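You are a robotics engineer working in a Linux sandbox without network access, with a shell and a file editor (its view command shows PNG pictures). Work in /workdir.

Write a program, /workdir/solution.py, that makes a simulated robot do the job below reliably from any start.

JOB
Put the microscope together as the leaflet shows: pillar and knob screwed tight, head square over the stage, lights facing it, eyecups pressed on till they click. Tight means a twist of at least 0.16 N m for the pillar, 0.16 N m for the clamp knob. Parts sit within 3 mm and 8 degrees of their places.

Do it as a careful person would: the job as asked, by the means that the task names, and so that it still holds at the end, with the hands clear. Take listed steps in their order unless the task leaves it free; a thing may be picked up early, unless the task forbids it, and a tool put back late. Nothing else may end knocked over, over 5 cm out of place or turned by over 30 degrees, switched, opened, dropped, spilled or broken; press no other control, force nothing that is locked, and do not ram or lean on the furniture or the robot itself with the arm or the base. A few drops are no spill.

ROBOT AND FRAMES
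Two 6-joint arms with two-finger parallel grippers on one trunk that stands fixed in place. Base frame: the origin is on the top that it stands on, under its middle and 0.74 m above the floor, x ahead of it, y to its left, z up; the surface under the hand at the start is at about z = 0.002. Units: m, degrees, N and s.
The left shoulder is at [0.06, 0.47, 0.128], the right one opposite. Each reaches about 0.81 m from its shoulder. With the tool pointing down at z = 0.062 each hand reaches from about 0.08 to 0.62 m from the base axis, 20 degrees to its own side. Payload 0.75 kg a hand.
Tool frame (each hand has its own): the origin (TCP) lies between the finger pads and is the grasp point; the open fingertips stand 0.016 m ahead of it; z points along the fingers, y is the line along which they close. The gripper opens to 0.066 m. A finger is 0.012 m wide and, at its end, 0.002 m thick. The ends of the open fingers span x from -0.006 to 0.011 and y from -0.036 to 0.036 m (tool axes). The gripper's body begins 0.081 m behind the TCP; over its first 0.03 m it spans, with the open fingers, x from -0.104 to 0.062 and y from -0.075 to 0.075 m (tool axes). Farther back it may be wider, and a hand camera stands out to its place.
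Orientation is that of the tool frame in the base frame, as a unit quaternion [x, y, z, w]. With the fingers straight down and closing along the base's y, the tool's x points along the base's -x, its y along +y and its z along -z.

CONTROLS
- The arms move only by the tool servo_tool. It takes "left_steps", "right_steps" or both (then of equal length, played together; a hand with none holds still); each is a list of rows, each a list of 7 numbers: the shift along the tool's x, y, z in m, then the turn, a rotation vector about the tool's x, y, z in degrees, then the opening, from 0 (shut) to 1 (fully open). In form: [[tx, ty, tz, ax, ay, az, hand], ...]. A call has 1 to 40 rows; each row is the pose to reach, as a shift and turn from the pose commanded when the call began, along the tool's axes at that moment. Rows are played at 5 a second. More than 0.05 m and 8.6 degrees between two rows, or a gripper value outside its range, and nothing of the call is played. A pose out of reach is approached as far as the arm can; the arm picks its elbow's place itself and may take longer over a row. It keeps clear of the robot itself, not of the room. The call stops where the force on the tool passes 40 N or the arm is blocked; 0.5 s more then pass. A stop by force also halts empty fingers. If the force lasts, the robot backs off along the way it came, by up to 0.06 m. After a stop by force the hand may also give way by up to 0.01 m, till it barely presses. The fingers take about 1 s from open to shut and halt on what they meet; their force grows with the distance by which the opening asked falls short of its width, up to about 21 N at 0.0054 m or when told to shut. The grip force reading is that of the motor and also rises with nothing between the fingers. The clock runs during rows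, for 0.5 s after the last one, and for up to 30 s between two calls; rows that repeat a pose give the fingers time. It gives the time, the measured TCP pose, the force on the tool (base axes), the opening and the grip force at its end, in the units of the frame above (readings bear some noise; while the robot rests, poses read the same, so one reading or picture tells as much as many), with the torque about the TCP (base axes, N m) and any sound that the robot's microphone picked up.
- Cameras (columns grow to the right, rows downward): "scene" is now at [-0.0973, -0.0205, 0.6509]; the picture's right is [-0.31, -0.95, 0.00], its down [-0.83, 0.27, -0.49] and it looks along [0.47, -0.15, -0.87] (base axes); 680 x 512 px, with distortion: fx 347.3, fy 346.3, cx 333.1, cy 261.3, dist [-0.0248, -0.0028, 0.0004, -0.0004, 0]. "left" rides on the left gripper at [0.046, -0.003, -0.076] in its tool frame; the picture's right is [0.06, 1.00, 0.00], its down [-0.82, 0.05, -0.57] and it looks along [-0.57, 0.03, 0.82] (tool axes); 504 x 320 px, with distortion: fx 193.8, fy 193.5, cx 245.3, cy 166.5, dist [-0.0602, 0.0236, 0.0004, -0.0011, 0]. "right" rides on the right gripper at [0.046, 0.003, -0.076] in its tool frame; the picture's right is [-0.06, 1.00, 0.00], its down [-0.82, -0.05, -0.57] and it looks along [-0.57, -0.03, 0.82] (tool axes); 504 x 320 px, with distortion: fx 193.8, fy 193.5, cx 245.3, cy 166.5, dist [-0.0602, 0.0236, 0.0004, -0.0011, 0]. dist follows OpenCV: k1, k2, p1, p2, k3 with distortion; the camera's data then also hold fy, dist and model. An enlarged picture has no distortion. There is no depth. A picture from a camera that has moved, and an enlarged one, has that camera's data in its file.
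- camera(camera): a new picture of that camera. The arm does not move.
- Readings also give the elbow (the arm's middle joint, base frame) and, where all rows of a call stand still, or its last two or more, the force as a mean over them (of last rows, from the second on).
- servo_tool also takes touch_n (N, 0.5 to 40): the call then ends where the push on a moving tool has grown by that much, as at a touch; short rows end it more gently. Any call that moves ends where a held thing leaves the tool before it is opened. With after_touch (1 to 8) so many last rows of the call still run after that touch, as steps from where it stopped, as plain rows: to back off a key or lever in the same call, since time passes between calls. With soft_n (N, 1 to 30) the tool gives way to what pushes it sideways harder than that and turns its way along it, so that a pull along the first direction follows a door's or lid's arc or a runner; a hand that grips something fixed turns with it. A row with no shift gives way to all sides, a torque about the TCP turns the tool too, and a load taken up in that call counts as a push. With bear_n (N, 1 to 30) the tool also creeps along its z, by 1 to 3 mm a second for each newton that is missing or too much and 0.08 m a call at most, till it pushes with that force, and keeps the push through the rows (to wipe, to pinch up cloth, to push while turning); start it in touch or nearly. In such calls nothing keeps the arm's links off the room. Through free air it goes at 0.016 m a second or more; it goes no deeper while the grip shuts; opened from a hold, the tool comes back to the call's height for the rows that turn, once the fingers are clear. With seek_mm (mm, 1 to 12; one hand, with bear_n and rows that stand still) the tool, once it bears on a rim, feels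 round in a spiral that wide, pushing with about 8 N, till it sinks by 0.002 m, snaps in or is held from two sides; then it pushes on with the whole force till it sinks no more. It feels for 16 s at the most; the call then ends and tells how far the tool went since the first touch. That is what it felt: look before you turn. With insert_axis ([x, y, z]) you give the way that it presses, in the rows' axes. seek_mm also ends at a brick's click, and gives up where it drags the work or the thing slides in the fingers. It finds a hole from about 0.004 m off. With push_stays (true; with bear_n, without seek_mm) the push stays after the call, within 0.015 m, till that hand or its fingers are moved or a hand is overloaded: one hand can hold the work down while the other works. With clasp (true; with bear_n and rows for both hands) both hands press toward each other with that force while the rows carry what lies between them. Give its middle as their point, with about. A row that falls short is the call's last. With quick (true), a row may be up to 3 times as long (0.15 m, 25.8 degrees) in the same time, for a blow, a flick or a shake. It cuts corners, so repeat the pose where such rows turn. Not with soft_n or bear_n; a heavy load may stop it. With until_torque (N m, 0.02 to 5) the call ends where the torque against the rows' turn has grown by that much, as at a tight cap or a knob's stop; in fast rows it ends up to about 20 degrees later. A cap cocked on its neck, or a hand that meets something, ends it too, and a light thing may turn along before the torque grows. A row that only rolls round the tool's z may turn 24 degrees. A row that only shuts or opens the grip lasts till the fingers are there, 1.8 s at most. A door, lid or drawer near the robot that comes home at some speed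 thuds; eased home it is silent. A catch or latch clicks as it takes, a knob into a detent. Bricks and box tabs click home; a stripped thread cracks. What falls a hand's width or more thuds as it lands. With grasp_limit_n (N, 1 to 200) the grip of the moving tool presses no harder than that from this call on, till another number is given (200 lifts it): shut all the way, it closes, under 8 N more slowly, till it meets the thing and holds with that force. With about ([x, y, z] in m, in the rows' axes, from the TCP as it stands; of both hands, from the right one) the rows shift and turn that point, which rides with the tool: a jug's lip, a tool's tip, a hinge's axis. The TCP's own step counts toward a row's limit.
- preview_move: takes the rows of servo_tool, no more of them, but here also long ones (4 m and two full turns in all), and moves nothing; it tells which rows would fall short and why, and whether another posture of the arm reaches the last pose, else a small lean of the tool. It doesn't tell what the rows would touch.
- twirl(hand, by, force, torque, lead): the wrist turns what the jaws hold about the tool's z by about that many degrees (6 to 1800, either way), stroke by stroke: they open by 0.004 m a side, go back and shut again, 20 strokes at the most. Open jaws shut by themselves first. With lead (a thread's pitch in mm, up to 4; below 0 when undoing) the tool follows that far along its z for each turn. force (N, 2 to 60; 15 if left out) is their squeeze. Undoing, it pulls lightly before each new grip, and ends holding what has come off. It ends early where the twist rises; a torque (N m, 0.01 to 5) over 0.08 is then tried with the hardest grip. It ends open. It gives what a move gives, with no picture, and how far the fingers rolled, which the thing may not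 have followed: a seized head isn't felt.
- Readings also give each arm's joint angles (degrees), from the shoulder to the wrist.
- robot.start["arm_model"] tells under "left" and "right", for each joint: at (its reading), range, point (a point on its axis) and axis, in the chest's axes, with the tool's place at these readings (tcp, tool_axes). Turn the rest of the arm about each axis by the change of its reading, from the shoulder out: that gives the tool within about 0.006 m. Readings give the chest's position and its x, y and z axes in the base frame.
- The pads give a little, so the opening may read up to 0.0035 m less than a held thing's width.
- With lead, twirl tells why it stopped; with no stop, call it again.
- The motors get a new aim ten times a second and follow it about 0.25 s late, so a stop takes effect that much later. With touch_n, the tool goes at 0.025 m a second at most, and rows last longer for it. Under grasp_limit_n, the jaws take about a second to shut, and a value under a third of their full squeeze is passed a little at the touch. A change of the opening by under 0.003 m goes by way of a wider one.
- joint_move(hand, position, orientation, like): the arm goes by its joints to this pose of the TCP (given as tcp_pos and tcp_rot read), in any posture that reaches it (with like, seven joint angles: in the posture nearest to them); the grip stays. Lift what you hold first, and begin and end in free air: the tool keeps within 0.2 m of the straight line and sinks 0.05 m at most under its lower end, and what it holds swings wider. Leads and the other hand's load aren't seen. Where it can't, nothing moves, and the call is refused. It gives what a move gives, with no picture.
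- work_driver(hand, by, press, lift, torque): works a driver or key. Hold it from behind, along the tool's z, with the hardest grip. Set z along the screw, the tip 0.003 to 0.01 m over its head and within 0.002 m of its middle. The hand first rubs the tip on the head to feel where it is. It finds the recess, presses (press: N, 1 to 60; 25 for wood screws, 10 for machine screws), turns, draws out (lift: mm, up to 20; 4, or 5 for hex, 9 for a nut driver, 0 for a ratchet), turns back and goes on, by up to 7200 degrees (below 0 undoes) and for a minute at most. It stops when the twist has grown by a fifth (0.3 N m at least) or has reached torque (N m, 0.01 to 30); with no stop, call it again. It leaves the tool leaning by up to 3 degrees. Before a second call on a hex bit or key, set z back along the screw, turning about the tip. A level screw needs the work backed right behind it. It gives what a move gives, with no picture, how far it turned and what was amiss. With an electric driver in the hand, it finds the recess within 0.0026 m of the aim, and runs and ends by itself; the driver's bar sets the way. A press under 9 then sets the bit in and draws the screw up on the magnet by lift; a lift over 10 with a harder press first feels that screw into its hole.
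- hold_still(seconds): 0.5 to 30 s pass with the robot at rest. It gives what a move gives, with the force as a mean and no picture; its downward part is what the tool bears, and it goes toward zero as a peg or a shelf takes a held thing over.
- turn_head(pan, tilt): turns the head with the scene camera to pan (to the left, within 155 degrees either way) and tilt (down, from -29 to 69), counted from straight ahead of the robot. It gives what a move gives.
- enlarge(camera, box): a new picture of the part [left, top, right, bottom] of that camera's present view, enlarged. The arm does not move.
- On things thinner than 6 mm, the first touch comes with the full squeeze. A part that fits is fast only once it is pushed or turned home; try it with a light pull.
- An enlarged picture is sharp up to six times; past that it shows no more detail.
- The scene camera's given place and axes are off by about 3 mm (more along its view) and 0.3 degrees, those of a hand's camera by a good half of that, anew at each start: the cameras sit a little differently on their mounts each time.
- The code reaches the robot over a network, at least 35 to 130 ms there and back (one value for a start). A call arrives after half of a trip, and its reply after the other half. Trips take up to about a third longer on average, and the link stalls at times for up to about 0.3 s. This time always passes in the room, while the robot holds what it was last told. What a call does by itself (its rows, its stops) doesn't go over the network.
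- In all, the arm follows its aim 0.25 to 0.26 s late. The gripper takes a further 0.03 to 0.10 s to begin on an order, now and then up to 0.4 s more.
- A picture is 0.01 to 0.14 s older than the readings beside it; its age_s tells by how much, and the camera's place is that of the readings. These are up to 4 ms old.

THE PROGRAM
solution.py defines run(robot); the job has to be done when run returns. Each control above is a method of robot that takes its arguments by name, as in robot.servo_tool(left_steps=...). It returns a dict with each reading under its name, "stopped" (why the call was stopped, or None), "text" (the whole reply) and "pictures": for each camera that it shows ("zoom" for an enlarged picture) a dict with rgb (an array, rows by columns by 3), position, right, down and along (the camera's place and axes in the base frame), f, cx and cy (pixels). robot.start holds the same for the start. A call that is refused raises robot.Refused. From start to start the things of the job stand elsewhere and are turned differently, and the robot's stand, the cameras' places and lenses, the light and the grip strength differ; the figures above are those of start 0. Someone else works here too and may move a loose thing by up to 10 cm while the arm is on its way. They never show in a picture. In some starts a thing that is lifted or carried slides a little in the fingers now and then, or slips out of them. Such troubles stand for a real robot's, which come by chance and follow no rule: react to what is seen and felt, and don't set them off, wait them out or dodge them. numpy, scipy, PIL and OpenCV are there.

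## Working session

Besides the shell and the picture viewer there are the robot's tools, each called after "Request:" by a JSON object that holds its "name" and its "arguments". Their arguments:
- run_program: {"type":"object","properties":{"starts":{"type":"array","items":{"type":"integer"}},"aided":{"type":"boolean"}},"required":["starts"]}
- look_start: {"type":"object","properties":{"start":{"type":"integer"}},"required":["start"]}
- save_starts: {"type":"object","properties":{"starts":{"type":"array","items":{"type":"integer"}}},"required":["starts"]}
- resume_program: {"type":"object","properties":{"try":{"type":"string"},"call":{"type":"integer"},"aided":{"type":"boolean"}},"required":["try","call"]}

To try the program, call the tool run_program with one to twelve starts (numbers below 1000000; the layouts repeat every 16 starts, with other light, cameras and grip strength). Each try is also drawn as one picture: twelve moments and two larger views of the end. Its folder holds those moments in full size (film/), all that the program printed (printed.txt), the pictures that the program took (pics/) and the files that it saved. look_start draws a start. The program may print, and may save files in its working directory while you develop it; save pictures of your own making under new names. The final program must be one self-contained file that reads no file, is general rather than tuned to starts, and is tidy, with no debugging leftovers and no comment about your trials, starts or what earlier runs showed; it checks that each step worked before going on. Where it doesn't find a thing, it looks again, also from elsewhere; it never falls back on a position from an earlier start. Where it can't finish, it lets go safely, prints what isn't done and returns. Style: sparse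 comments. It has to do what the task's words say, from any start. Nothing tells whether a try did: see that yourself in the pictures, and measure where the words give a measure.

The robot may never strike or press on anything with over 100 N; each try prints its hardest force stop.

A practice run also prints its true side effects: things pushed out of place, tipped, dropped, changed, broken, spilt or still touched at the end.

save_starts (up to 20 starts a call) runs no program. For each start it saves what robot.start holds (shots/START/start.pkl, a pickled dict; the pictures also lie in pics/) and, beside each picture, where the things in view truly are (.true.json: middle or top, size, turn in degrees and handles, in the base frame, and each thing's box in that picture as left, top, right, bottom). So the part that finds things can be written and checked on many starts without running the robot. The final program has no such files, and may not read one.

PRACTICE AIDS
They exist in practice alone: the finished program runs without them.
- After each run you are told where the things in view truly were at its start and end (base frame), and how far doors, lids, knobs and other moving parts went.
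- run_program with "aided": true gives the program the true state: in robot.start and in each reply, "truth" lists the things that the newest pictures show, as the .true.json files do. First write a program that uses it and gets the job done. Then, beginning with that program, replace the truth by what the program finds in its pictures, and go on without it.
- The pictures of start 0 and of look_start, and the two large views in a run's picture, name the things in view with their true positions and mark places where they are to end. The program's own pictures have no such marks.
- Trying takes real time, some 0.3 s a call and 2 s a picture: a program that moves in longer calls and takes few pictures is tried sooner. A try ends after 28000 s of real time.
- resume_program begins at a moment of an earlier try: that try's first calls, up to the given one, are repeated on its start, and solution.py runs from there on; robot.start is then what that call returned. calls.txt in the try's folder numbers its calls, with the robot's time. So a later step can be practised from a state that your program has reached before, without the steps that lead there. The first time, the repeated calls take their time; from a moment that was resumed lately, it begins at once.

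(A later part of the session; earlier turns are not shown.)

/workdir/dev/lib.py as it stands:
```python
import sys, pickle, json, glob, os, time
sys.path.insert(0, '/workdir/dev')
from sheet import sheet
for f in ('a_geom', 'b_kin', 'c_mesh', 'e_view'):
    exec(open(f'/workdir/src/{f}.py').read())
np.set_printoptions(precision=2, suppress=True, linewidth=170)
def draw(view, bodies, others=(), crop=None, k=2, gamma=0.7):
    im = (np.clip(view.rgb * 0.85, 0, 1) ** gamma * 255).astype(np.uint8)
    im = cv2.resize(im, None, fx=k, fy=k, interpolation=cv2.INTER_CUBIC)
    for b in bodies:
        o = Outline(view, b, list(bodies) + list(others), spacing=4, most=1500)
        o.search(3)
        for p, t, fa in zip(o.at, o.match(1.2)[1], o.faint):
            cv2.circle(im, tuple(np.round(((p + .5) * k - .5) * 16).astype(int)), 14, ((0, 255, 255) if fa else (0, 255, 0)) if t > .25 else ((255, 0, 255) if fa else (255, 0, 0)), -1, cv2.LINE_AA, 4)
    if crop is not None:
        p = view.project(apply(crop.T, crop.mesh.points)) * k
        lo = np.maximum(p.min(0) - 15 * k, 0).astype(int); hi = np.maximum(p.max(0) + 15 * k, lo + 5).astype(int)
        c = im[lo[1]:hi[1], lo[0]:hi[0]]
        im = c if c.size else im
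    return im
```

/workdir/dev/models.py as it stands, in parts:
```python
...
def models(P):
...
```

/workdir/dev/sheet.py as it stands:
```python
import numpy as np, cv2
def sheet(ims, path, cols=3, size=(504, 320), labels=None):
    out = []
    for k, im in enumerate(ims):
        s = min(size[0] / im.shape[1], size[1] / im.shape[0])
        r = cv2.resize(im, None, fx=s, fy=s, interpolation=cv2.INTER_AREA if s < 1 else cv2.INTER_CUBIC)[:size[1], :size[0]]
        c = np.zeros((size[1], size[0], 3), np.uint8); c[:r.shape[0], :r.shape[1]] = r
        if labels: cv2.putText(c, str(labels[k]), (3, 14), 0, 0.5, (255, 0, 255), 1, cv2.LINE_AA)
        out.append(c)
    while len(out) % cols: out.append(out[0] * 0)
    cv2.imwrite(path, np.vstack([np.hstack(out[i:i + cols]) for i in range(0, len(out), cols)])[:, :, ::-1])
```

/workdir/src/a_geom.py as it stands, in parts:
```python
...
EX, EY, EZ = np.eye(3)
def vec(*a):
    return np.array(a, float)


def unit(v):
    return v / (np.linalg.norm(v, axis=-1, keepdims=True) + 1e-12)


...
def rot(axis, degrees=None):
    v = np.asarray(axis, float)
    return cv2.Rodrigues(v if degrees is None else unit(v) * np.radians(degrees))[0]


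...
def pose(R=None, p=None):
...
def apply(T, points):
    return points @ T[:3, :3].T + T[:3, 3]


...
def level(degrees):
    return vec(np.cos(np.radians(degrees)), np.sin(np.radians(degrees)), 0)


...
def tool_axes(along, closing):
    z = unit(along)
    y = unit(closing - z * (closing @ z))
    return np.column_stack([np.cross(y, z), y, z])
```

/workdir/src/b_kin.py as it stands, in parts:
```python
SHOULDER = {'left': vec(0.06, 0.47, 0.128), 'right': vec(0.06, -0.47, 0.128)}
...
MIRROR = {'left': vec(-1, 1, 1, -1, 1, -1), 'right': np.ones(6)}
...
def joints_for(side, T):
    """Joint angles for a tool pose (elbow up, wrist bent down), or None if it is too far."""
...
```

View /tmp/a.png

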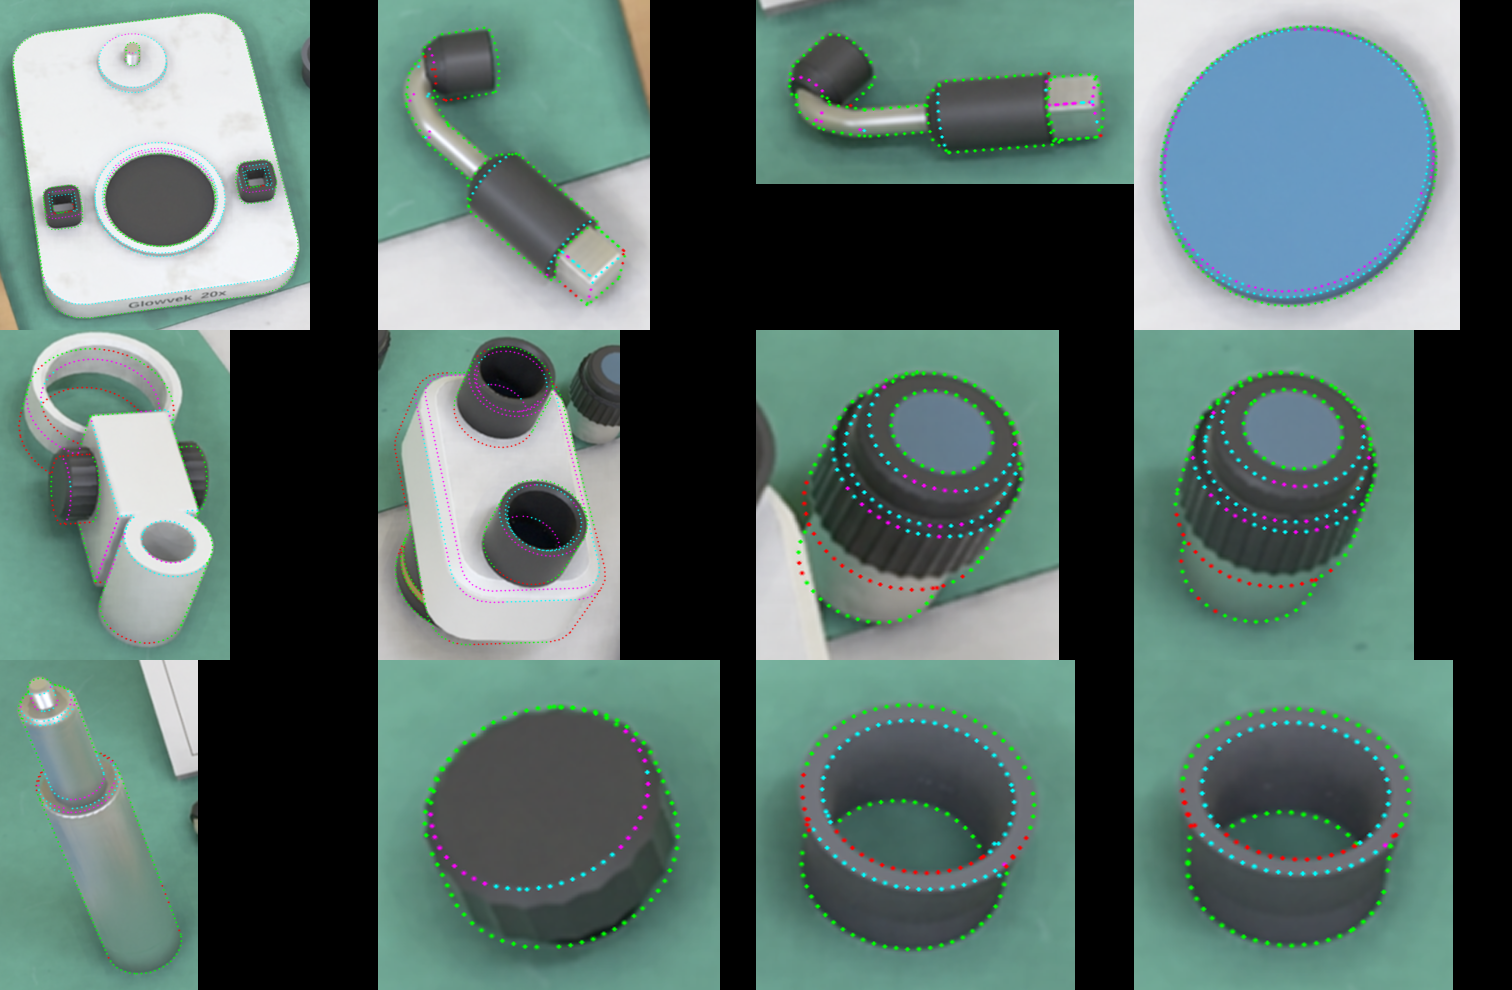

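```bash
cd /workdir; cat > dev/collect2.py <<'EOF'


import pickle, os
def run(robot):
    def go(side, T, hold=0):
        m = joints_for(side, T) * MIRROR[side]
        r = robot.joint_move(hand=side, position=T[:3, 3].tolist(), orientation=Rotation.from_matrix(T[:3, :3]).as_quat().tolist(), like=[m[0], m[1], 0, *m[2:]])
        return robot.hold_still(seconds=hold) if hold else r
    def T_(p, tilt, az, roll=0):
        z = -EZ * np.cos(np.radians(tilt)) + level(az) * np.sin(np.radians(tilt))
        return pose(tool_axes(z, level(az + 90)) @ rot(EZ, roll), p)
    def zoom(cam, pic, P, pad):
        C = (np.array(P) - pic['position']) @ np.array([pic['right'], pic['down'], pic['along']]).T
        uv = C[:, :2] / C[:, 2:] * pic['f'] + [pic['cx'], pic['cy']]
        H, W = pic['rgb'].shape[:2]
        lo = np.clip(uv.min(0) - pad, 0, [W, H]); hi = np.clip(uv.max(0) + pad, 0, [W, H])
        return robot.enlarge(camera=cam, box=[int(lo[0]), int(lo[1]), int(hi[0]), int(hi[1])])['pictures']['zoom']
    for side, p, az in (('left', [0.25, 0.55, 0.3], 20), ('right', [0.2, -0.68, 0.3], -55)):
        q = vec(*robot.start[side + '_tcp_pos']); q[2] = 0.33
        go(side, T_(q, 0, 0)); go(side, T_(p, 0, az))
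    robot.turn_head(pan=-22, tilt=56)
    r = robot.camera(camera='scene'); sc = r['pictures']['scene']
    out = {'scene': sc, 'truth': r['truth'], 'tiles': [], 'zooms': [], 'start': {k: robot.start['pictures'][k] for k in ('left', 'right')}}
    P = np.array([[x, y, z] for x in (0.04, 0.6) for y in (-0.6, 0.27) for z in (0, 0.1)])
    C = (P - sc['position']) @ np.array([sc['right'], sc['down'], sc['along']]).T
    uv = C[:, :2] / C[:, 2:] * sc['f'] + [sc['cx'], sc['cy']]
    lo, hi = np.maximum(uv.min(0), 0), np.minimum(uv.max(0), [680, 512]); print(lo, hi)
    xs, ys = np.linspace(lo[0], hi[0], 4), np.linspace(lo[1], hi[1], 4)
    for i in range(3):
        for j in range(3):
            out['tiles'].append(robot.enlarge(camera='scene', box=[int(max(xs[i] - 3, 0)), int(max(ys[j] - 3, 0)), int(min(xs[i + 1] + 3, 680)), int(min(ys[j + 1] + 3, 512))])['pictures']['zoom'])
    for t in r['truth']:
        if t['name'] in ('microscope base', 'gooseneck light', 'focus bracket', 'microscope head', 'pillar'):
            out['zooms'].append((t, zoom('scene', sc, [t['centre']], 45)))
    if os.getcwd().endswith(('start0', 'start2')):
        out['hand'] = []
        for side, s in (('right', -1), ('left', 1)):
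            go(side, T_([0.2, s * 0.2, 0.25], 0, -s * 60))
            go(side, T_([0.2, s * 0.2, 0.25], 45, -s * 0 + (0), 0), 1)
            for w in (1, 0.75, 0.5, 0.25, 0):
                r = robot.servo_tool(**{side + '_steps': [[0, 0, 0, 0, 0, 0, w]] * 3})
                p = robot.camera(camera=side)['pictures'][side]
                out['hand'].append((side, r, p, robot.enlarge(camera=side, box=[160, 80, 340, 194])['pictures']['zoom']))
            robot.servo_tool(**{side + '_steps': [[0, 0, 0, 0, 0, 0, 1]]})
            if side == 'right':
                out['seen'] = []
                for tilt, az, roll in ((0, 20, 0), (0, 20, 90), (0, 20, -90), (40, -15, 0), (40, -15, 90), (40, -15, -90), (40, -15, -170), (60, 70, 90), (60, 70, 0)):
                    try:
                        r = go(side, T_([0.3, -0.15, 0.25], tilt, az, roll), 1)
                    except robot.Refused as e:
                        print(e); continue
                    T = pose(Rotation.from_quat(r[side + '_tcp_rot']).as_matrix(), r[side + '_tcp_pos'])
                    out['seen'].append((r, zoom('scene', sc, apply(T, np.array([[0, 0, 0.02], [0, 0, -0.14]])), 50)))
            go(side, T_([0.2, s * 0.68, 0.3], 0, s * 55))
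    pickle.dump(out, open('data.pkl', 'wb'))
EOF
cat src/a_geom.py src/b_kin.py dev/collect2.py > solution.py
```

```text
(no output)
```

Request:
{"name": "run_program", "arguments": {"starts": [0,1,2,3,4,5,6,7], "aided": true}}

```text
start 0: the program ran to its end; ended at 87 s after 88 calls; force stops 0; side effects: none; picture: runs/005_start0/film.png
truly, at the start (base frame, m): microscope base middle [0.345, -0.195, 0.019], turned -90.0 degrees; gooseneck light middle [0.256, -0.064, 0.011], turned 39.0 degrees; gooseneck light middle [0.307, -0.017, 0.015], turned 171.0 degrees; stage plate middle [0.093, -0.092, 0.004], turned 170.0 degrees; focus bracket middle [0.333, -0.456, 0.025], turned 123.0 degrees; microscope head middle [0.15, -0.322, 0.052], turned 162.0 degrees; eyepiece middle [0.456, -0.302, 0.022], turned 15.0 degrees; eyepiece middle [0.56, -0.412, 0.022], turned 26.0 degrees; pillar middle [0.299, -0.092, 0.076], turned -88.0 degrees; clamp knob middle [0.371, 0.036, 0.014], turned -83.0 degrees; eyecup middle [0.447, 0.041, 0.012], turned -33.0 degrees; eyecup middle [0.238, 0.095, 0.012], turned -125.0 degrees; keypad middle [0.308, 0.54, 0.015], turned -87.0 degrees; back cover middle [0.452, 0.34, 0.008], turned -2.0 degrees; earpiece middle [0.354, 0.311, 0.015], turned -90.0 degrees; display middle [0.308, 0.62, 0.015], turned -94.0 degrees
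truly, at the end (base frame, m): microscope base middle [0.345, -0.195, 0.019], turned -90.0 degrees; gooseneck light middle [0.256, -0.064, 0.011], turned 39.0 degrees; gooseneck light middle [0.307, -0.017, 0.015], turned 171.0 degrees; stage plate middle [0.093, -0.092, 0.004], turned 170.0 degrees; focus bracket middle [0.333, -0.456, 0.025], turned 123.0 degrees; microscope head middle [0.15, -0.322, 0.052], turned 162.0 degrees; eyepiece middle [0.456, -0.302, 0.022], turned 15.0 degrees; eyepiece middle [0.56, -0.412, 0.022], turned 26.0 degrees; pillar middle [0.299, -0.092, 0.076], turned -88.0 degrees; clamp knob middle [0.371, 0.036, 0.014], turned -83.0 degrees; eyecup middle [0.447, 0.041, 0.012], turned -33.0 degrees; eyecup middle [0.238, 0.095, 0.012], turned -125.0 degrees; circuit board middle [0.308, 0.702, 0.015], turned -88.0 degrees; display middle [0.308, 0.62, 0.015], turned -94.0 degrees; ribbed parts mat middle [0.308, 0.62, 0.008], turned -90.0 degrees; keypad middle [0.308, 0.54, 0.015], turned -87.0 degrees
[ 88.22769078 112.79453643] [590.01206885 484.64621441]

start 1: the program crashed; ended at 0 s after 0 calls; force stops 0; side effects: none; picture: runs/005_start1/film.png
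truly, at the start (base frame, m): microscope base middle [0.297, -0.187, 0.019], turned 91.0 degrees; gooseneck light middle [0.348, -0.005, 0.009], turned 14.0 degrees; gooseneck light middle [0.308, 0.096, 0.008], turned 72.0 degrees; stage plate middle [0.097, -0.048, 0.004], turned 169.0 degrees; focus bracket middle [0.447, -0.479, 0.025], turned -55.0 degrees; microscope head middle [0.214, -0.362, 0.054], turned -3.0 degrees; eyepiece middle [0.453, -0.154, 0.022], turned -67.0 degrees; eyepiece middle [0.41, -0.298, 0.022], turned -154.0 degrees; pillar middle [0.086, -0.066, 0.082], turned -10.0 degrees; clamp knob middle [0.385, 0.044, 0.014], turned -95.0 degrees; eyecup middle [0.456, -0.369, 0.012], turned 153.0 degrees; eyecup middle [0.446, 0.037, 0.012], turned 147.0 degrees; peg rack middle [0.353, -0.055, 0.013], turned -91.0 degrees; earphone jack middle [0.308, 0.175, 0.016], turned -90.0 degrees; phone camera middle [0.354, 0.175, 0.016], turned -90.0 degrees; sim card middle [0.26, 0.187, 0.013], turned -90.0 degrees
truly, at the end (base frame, m): microscope base middle [0.297, -0.187, 0.019], turned 91.0 degrees; gooseneck light middle [0.348, -0.005, 0.009], turned 14.0 degrees; gooseneck light middle [0.308, 0.096, 0.008], turned 72.0 degrees; stage plate middle [0.097, -0.048, 0.004], turned 169.0 degrees; focus bracket middle [0.447, -0.479, 0.025], turned -55.0 degrees; microscope head middle [0.214, -0.362, 0.054], turned -3.0 degrees; eyepiece middle [0.453, -0.154, 0.022], turned -67.0 degrees; eyepiece middle [0.41, -0.298, 0.022], turned -154.0 degrees; pillar middle [0.086, -0.066, 0.082], turned -10.0 degrees; clamp knob middle [0.385, 0.044, 0.014], turned -95.0 degrees; eyecup middle [0.456, -0.369, 0.012], turned 153.0 degrees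; eyecup middle [0.446, 0.037, 0.012], turned 147.0 degrees; peg rack middle [0.353, -0.055, 0.013], turned -91.0 degrees; earphone jack middle [0.308, 0.175, 0.016], turned -90.0 degrees; phone camera middle [0.354, 0.175, 0.016], turned -90.0 degrees; sim card middle [0.26, 0.187, 0.013], turned -90.0 degrees
Traceback (most recent call last):
  File "solution.py", line 148, in run
    go(side, T_(q, 0, 0)); go(side, T_(p, 0, az))
    ~~^^^^^^^^^^^^^^^^^^^
  File "solution.py", line 134, in go
    m = joints_for(side, T) * MIRROR[side]
        ~~~~~~~~~~~~~~~~~~~~^~~~~~~~~~~~~~
TypeError: unsupported operand type(s) for *: 'NoneType' and 'float'

start 2: the program ran to its end; ended at 86 s after 88 calls; force stops 0; side effects: none; picture: runs/005_start2/film.png
truly, at the start (base frame, m): microscope base middle [0.252, -0.19, 0.019], turned -88.0 degrees; gooseneck light middle [0.39, 0.076, 0.009], turned 50.0 degrees; gooseneck light middle [0.49, 0.093, 0.009], turned -2.0 degrees; stage plate middle [0.253, 0.077, 0.006], turned -7.0 degrees; focus bracket middle [0.297, -0.47, 0.025], turned 73.0 degrees; microscope head middle [0.331, -0.36, 0.054], turned 20.0 degrees; eyepiece middle [0.415, -0.03, 0.022], turned 61.0 degrees; eyepiece middle [0.226, -0.361, 0.022], turned 126.0 degrees; pillar middle [0.347, 0.141, 0.076], turned 72.0 degrees; clamp knob middle [0.079, -0.234, 0.012], turned 140.0 degrees; eyecup middle [0.357, -0.074, 0.012], turned -84.0 degrees; eyecup middle [0.078, -0.164, 0.01], turned 20.0 degrees; leaflet middle [0.531, 0.42, 0.135], turned -90.0 degrees; leaflet middle [0.518, -0.287, 0.135], turned -89.0 degrees; back cover middle [0.352, 0.34, 0.008], turned -2.0 degrees; keypad middle [0.208, 0.54, 0.015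], turned -87.0 degrees
truly, at the end (base frame, m): microscope base middle [0.252, -0.19, 0.019], turned -88.0 degrees; gooseneck light middle [0.39, 0.076, 0.009], turned 50.0 degrees; gooseneck light middle [0.49, 0.093, 0.009], turned -2.0 degrees; stage plate middle [0.253, 0.077, 0.006], turned -7.0 degrees; focus bracket middle [0.297, -0.47, 0.025], turned 73.0 degrees; microscope head middle [0.331, -0.36, 0.054], turned 20.0 degrees; eyepiece middle [0.415, -0.03, 0.022], turned 61.0 degrees; eyepiece middle [0.226, -0.361, 0.022], turned 126.0 degrees; pillar middle [0.347, 0.141, 0.076], turned 72.0 degrees; clamp knob middle [0.079, -0.234, 0.012], turned 140.0 degrees; eyecup middle [0.357, -0.074, 0.012], turned -84.0 degrees; eyecup middle [0.078, -0.164, 0.01], turned 20.0 degrees; display middle [0.208, 0.62, 0.015], turned -94.0 degrees; ribbed parts mat middle [0.208, 0.62, 0.008], turned -90.0 degrees; black patch lead middle [0.236, -0.635, 0.003]; red patch lead middle [0.236, -0.743, 0.003]
[127.6141918  136.88732274] [549.14381442 449.20869738]

start 3: the program crashed; ended at 0 s after 0 calls; force stops 0; side effects: none; picture: runs/005_start3/film.png
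truly, at the start (base frame, m): microscope base middle [0.345, -0.174, 0.019], turned -92.0 degrees; gooseneck light middle [0.219, -0.364, 0.008], turned 165.0 degrees; gooseneck light middle [0.429, -0.028, 0.009], turned 99.0 degrees; stage plate middle [0.181, 0.063, 0.005], turned -176.0 degrees; focus bracket middle [0.429, -0.439, 0.025], turned -22.0 degrees; microscope head middle [0.314, -0.31, 0.054], turned -1.0 degrees; eyepiece middle [0.468, -0.317, 0.022], turned 40.0 degrees; eyepiece middle [0.404, -0.308, 0.022], turned -171.0 degrees; pillar middle [0.191, -0.194, 0.074], turned 172.0 degrees; clamp knob middle [0.501, -0.057, 0.014], turned 179.0 degrees; eyecup middle [0.49, -0.199, 0.012], turned -54.0 degrees; eyecup middle [0.433, 0.04, 0.012], turned 5.0 degrees; peg rack middle [0.335, -0.045, 0.013], turned -90.0 degrees; earphone jack middle [0.308, 0.175, 0.016], turned -90.0 degrees; phone camera middle [0.354, 0.175, 0.016], turned -90.0 degrees; sim card middle [0.26, 0.187, 0.013], turned -90.0 degrees
truly, at the end (base frame, m): microscope base middle [0.345, -0.174, 0.019], turned -92.0 degrees; gooseneck light middle [0.219, -0.364, 0.008], turned 165.0 degrees; gooseneck light middle [0.429, -0.028, 0.009], turned 99.0 degrees; stage plate middle [0.181, 0.063, 0.005], turned -176.0 degrees; focus bracket middle [0.429, -0.439, 0.025], turned -22.0 degrees; microscope head middle [0.314, -0.31, 0.054], turned -1.0 degrees; eyepiece middle [0.468, -0.317, 0.022], turned 40.0 degrees; eyepiece middle [0.404, -0.308, 0.022], turned -171.0 degrees; pillar middle [0.191, -0.194, 0.074], turned 172.0 degrees; clamp knob middle [0.501, -0.057, 0.014], turned 179.0 degrees; eyecup middle [0.49, -0.199, 0.012], turned -54.0 degrees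; eyecup middle [0.433, 0.04, 0.012], turned 5.0 degrees; peg rack middle [0.335, -0.045, 0.013], turned -90.0 degrees; earphone jack middle [0.308, 0.175, 0.016], turned -90.0 degrees; phone camera middle [0.354, 0.175, 0.016], turned -90.0 degrees; sim card middle [0.26, 0.187, 0.013], turned -90.0 degrees
Traceback (most recent call last):
  File "solution.py", line 148, in run
    go(side, T_(q, 0, 0)); go(side, T_(p, 0, az))
    ~~^^^^^^^^^^^^^^^^^^^
  File "solution.py", line 134, in go
    m = joints_for(side, T) * MIRROR[side]
        ~~~~~~~~~~~~~~~~~~~~^~~~~~~~~~~~~~
TypeError: unsupported operand type(s) for *: 'NoneType' and 'float'

start 4: the program crashed; ended at 0 s after 0 calls; force stops 0; side effects: none; picture: runs/005_start4/film.png
truly, at the start (base frame, m): microscope base middle [0.216, -0.178, 0.018], turned -100.0 degrees; gooseneck light middle [0.415, -0.124, 0.01], turned -17.0 degrees; gooseneck light middle [0.198, -0.039, 0.008], turned -135.0 degrees; stage plate middle [0.378, -0.188, 0.006], turned 159.0 degrees; focus bracket middle [0.256, -0.45, 0.025], turned 131.0 degrees; microscope head middle [0.462, -0.332, 0.054], turned -131.0 degrees; eyepiece middle [0.183, -0.298, 0.02], turned 175.0 degrees; eyepiece middle [0.487, -0.458, 0.022], turned 96.0 degrees; pillar middle [0.493, -0.139, 0.076], turned -168.0 degrees; clamp knob middle [0.327, 0.038, 0.014], turned -30.0 degrees; eyecup middle [0.432, 0.112, 0.012], turned -119.0 degrees; eyecup middle [0.374, -0.11, 0.012], turned 0.0 degrees; peg rack middle [0.335, -0.045, 0.013], turned -90.0 degrees; earphone jack middle [0.308, 0.175, 0.016], turned -90.0 degrees; phone camera middle [0.354, 0.175, 0.016], turned -90.0 degrees; sim card middle [0.26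, 0.187, 0.013], turned -90.0 degrees
truly, at the end (base frame, m): microscope base middle [0.216, -0.178, 0.018], turned -100.0 degrees; gooseneck light middle [0.415, -0.124, 0.01], turned -17.0 degrees; gooseneck light middle [0.198, -0.039, 0.008], turned -135.0 degrees; stage plate middle [0.378, -0.188, 0.006], turned 159.0 degrees; focus bracket middle [0.256, -0.45, 0.025], turned 131.0 degrees; microscope head middle [0.462, -0.332, 0.054], turned -131.0 degrees; eyepiece middle [0.183, -0.298, 0.02], turned 175.0 degrees; eyepiece middle [0.487, -0.458, 0.022], turned 96.0 degrees; pillar middle [0.493, -0.139, 0.076], turned -168.0 degrees; clamp knob middle [0.327, 0.038, 0.014], turned -30.0 degrees; eyecup middle [0.432, 0.112, 0.012], turned -119.0 degrees; eyecup middle [0.374, -0.11, 0.012], turned 0.0 degrees; peg rack middle [0.335, -0.045, 0.013], turned -90.0 degrees; earphone jack middle [0.308, 0.175, 0.016], turned -90.0 degrees; phone camera middle [0.354, 0.175, 0.016], turned -90.0 degrees; sim card middle [0.26, 0.187, 0.013], turned -90.0 degrees
Traceback (most recent call last):
  File "solution.py", line 148, in run
    go(side, T_(q, 0, 0)); go(side, T_(p, 0, az))
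    ~~^^^^^^^^^^^^^^^^^^^
  File "solution.py", line 134, in go
    m = joints_for(side, T) * MIRROR[side]
        ~~~~~~~~~~~~~~~~~~~~^~~~~~~~~~~~~~
TypeError: unsupported operand type(s) for *: 'NoneType' and 'float'

start 5: the program ran to its end; ended at 8 s after 21 calls; force stops 0; side effects: none; picture: runs/005_start5/film.png
truly, at the start (base frame, m): microscope base middle [0.176, -0.2, 0.018], turned 79.0 degrees; gooseneck light middle [0.329, -0.092, 0.014], turned 122.0 degrees; gooseneck light middle [0.232, -0.07, 0.02], turned 76.0 degrees; stage plate middle [0.395, 0.047, 0.006], turned 66.0 degrees; focus bracket middle [0.397, -0.434, 0.025], turned 91.0 degrees; microscope head middle [0.37, -0.55, 0.052], turned -1.0 degrees; eyepiece middle [0.253, -0.34, 0.022], turned -149.0 degrees; eyepiece middle [0.352, -0.207, 0.022], turned -37.0 degrees; pillar middle [0.307, -0.365, 0.076], turned -13.0 degrees; clamp knob middle [0.298, 0.1, 0.014], turned 68.0 degrees; eyecup middle [0.216, 0.095, 0.011], turned -43.0 degrees; eyecup middle [0.461, -0.338, 0.012], turned -107.0 degrees; keypad middle [0.308, 0.54, 0.015], turned -87.0 degrees; back cover middle [0.452, 0.34, 0.008], turned -2.0 degrees; earpiece middle [0.354, 0.311, 0.015], turned -90.0 degrees; leaflet middle [0.631, 0.42, 0.135], turned -90.0 degrees
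truly, at the end (base frame, m): microscope base middle [0.176, -0.2, 0.018], turned 79.0 degrees; gooseneck light middle [0.329, -0.092, 0.014], turned 122.0 degrees; gooseneck light middle [0.232, -0.07, 0.02], turned 76.0 degrees; stage plate middle [0.395, 0.047, 0.006], turned 66.0 degrees; focus bracket middle [0.397, -0.434, 0.025], turned 91.0 degrees; microscope head middle [0.37, -0.55, 0.052], turned -1.0 degrees; eyepiece middle [0.253, -0.34, 0.022], turned -149.0 degrees; eyepiece middle [0.352, -0.207, 0.022], turned -37.0 degrees; pillar middle [0.307, -0.365, 0.076], turned -13.0 degrees; clamp knob middle [0.298, 0.1, 0.014], turned 68.0 degrees; eyecup middle [0.216, 0.095, 0.011], turned -43.0 degrees; eyecup middle [0.461, -0.338, 0.012], turned -107.0 degrees; keypad middle [0.308, 0.54, 0.015], turned -87.0 degrees; display middle [0.308, 0.62, 0.015], turned -94.0 degrees; ribbed parts mat middle [0.308, 0.62, 0.008], turned -90.0 degrees; black patch lead middle [0.336, -0.635, 0.003]
[ 89.63355474 113.73916065] [589.43767652 483.83682126]

start 6: the program crashed; ended at 0 s after 0 calls; force stops 0; side effects: none; picture: runs/005_start6/film.png
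truly, at the start (base frame, m): microscope base middle [0.203, -0.191, 0.018], turned -101.0 degrees; gooseneck light middle [0.393, -0.047, 0.02], turned 158.0 degrees; gooseneck light middle [0.265, 0.021, 0.009], turned 109.0 degrees; stage plate middle [0.155, -0.035, 0.004], turned 26.0 degrees; focus bracket middle [0.245, -0.376, 0.025], turned -109.0 degrees; microscope head middle [0.404, -0.3, 0.054], turned 1.0 degrees; eyepiece middle [0.487, -0.079, 0.022], turned -30.0 degrees; eyepiece middle [0.462, -0.422, 0.022], turned 24.0 degrees; pillar middle [0.463, 0.189, 0.017], turned -177.0 degrees; clamp knob middle [0.278, 0.095, 0.014], turned -51.0 degrees; eyecup middle [0.391, 0.075, 0.012], turned -163.0 degrees; eyecup middle [0.392, -0.121, 0.012], turned 6.0 degrees; peg rack middle [0.336, -0.041, 0.013], turned -88.0 degrees; phone camera middle [0.354, 0.175, 0.016], turned -90.0 degrees; earphone jack middle [0.308, 0.175, 0.016], turned -90.0 degrees; sim card middle [0.26, 0.187, 0.013], turned -90.0 degrees
truly, at the end (base frame, m): microscope base middle [0.203, -0.191, 0.018], turned -101.0 degrees; gooseneck light middle [0.393, -0.047, 0.02], turned 158.0 degrees; gooseneck light middle [0.265, 0.021, 0.009], turned 109.0 degrees; stage plate middle [0.155, -0.035, 0.004], turned 26.0 degrees; focus bracket middle [0.245, -0.376, 0.025], turned -109.0 degrees; microscope head middle [0.404, -0.3, 0.054], turned 1.0 degrees; eyepiece middle [0.487, -0.079, 0.022], turned -30.0 degrees; eyepiece middle [0.462, -0.422, 0.022], turned 24.0 degrees; pillar middle [0.463, 0.189, 0.017], turned -177.0 degrees; clamp knob middle [0.278, 0.095, 0.014], turned -51.0 degrees; eyecup middle [0.391, 0.075, 0.012], turned -163.0 degrees; eyecup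 middle [0.392, -0.121, 0.012], turned 6.0 degrees; peg rack middle [0.336, -0.041, 0.013], turned -88.0 degrees; phone camera middle [0.354, 0.175, 0.016], turned -90.0 degrees; earphone jack middle [0.308, 0.175, 0.016], turned -90.0 degrees; sim card middle [0.26, 0.187, 0.013], turned -90.0 degrees
Traceback (most recent call last):
  File "solution.py", line 148, in run
    go(side, T_(q, 0, 0)); go(side, T_(p, 0, az))
    ~~^^^^^^^^^^^^^^^^^^^
  File "solution.py", line 134, in go
    m = joints_for(side, T) * MIRROR[side]
        ~~~~~~~~~~~~~~~~~~~~^~~~~~~~~~~~~~
TypeError: unsupported operand type(s) for *: 'NoneType' and 'float'

start 7: the program crashed; ended at 0 s after 0 calls; force stops 0; side effects: none; picture: runs/005_start7/film.png
truly, at the start (base frame, m): microscope base middle [0.345, -0.195, 0.019], turned -90.0 degrees; gooseneck light middle [0.311, 0.098, 0.013], turned 177.0 degrees; gooseneck light middle [0.245, 0.191, 0.01], turned 38.0 degrees; stage plate middle [0.281, 0.099, 0.006], turned -105.0 degrees; focus bracket middle [0.386, -0.459, 0.025], turned 96.0 degrees; microscope head middle [0.301, -0.349, 0.054], turned -141.0 degrees; eyepiece middle [0.405, 0.034, 0.022], turned 10.0 degrees; eyepiece middle [0.491, -0.231, 0.022], turned -103.0 degrees; pillar middle [0.428, -0.085, 0.076], turned -117.0 degrees; clamp knob middle [0.135, 0.076, 0.012], turned 171.0 degrees; eyecup middle [0.466, -0.002, 0.012], turned -15.0 degrees; eyecup middle [0.395, 0.109, 0.011], turned 41.0 degrees; phone camera middle [0.361, 0.204, 0.016], turned -93.0 degrees; earphone jack middle [0.315, 0.206, 0.016], turned -93.0 degrees; peg rack middle [0.335, -0.045, 0.013], turned -90.0 degrees; sim card middle [0.268, 0.221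, 0.013], turned -93.0 degrees
truly, at the end (base frame, m): microscope base middle [0.345, -0.195, 0.019], turned -90.0 degrees; gooseneck light middle [0.311, 0.098, 0.013], turned 177.0 degrees; gooseneck light middle [0.245, 0.191, 0.01], turned 38.0 degrees; stage plate middle [0.281, 0.099, 0.006], turned -105.0 degrees; focus bracket middle [0.386, -0.459, 0.025], turned 96.0 degrees; microscope head middle [0.301, -0.349, 0.054], turned -141.0 degrees; eyepiece middle [0.405, 0.034, 0.022], turned 10.0 degrees; eyepiece middle [0.491, -0.231, 0.022], turned -103.0 degrees; pillar middle [0.428, -0.085, 0.076], turned -117.0 degrees; clamp knob middle [0.135, 0.076, 0.012], turned 171.0 degrees; eyecup middle [0.466, -0.002, 0.012], turned -15.0 degrees; eyecup middle [0.395, 0.109, 0.011], turned 41.0 degrees; phone camera middle [0.361, 0.204, 0.016], turned -93.0 degrees; earphone jack middle [0.315, 0.206, 0.016], turned -93.0 degrees; peg rack middle [0.335, -0.045, 0.013], turned -90.0 degrees; sim card middle [0.268, 0.221, 0.013], turned -93.0 degrees
Traceback (most recent call last):
  File "solution.py", line 148, in run
    go(side, T_(q, 0, 0)); go(side, T_(p, 0, az))
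    ~~^^^^^^^^^^^^^^^^^^^
  File "solution.py", line 134, in go
    m = joints_for(side, T) * MIRROR[side]
        ~~~~~~~~~~~~~~~~~~~~^~~~~~~~~~~~~~
TypeError: unsupported operand type(s) for *: 'NoneType' and 'float'
```

```bash
cd /workdir; python3 - <<'EOF'
s=open('dev/collect2.py').read()
s=s.replace("q = vec(*robot.start[side + '_tcp_pos']); q[2] = 0.33","q = vec(*robot.start[side + '_tcp_pos']) - SHOULDER[side]; q[2] = 0; q = SHOULDER[side] + 0.38 * unit(q); q[2] = 0.3")
s=s.replace("; print(lo, hi)","")
open('dev/collect2.py','w').write(s)
EOF
cat src/a_geom.py src/b_kin.py dev/collect2.py > solution.py
```

```text
(no output)
```

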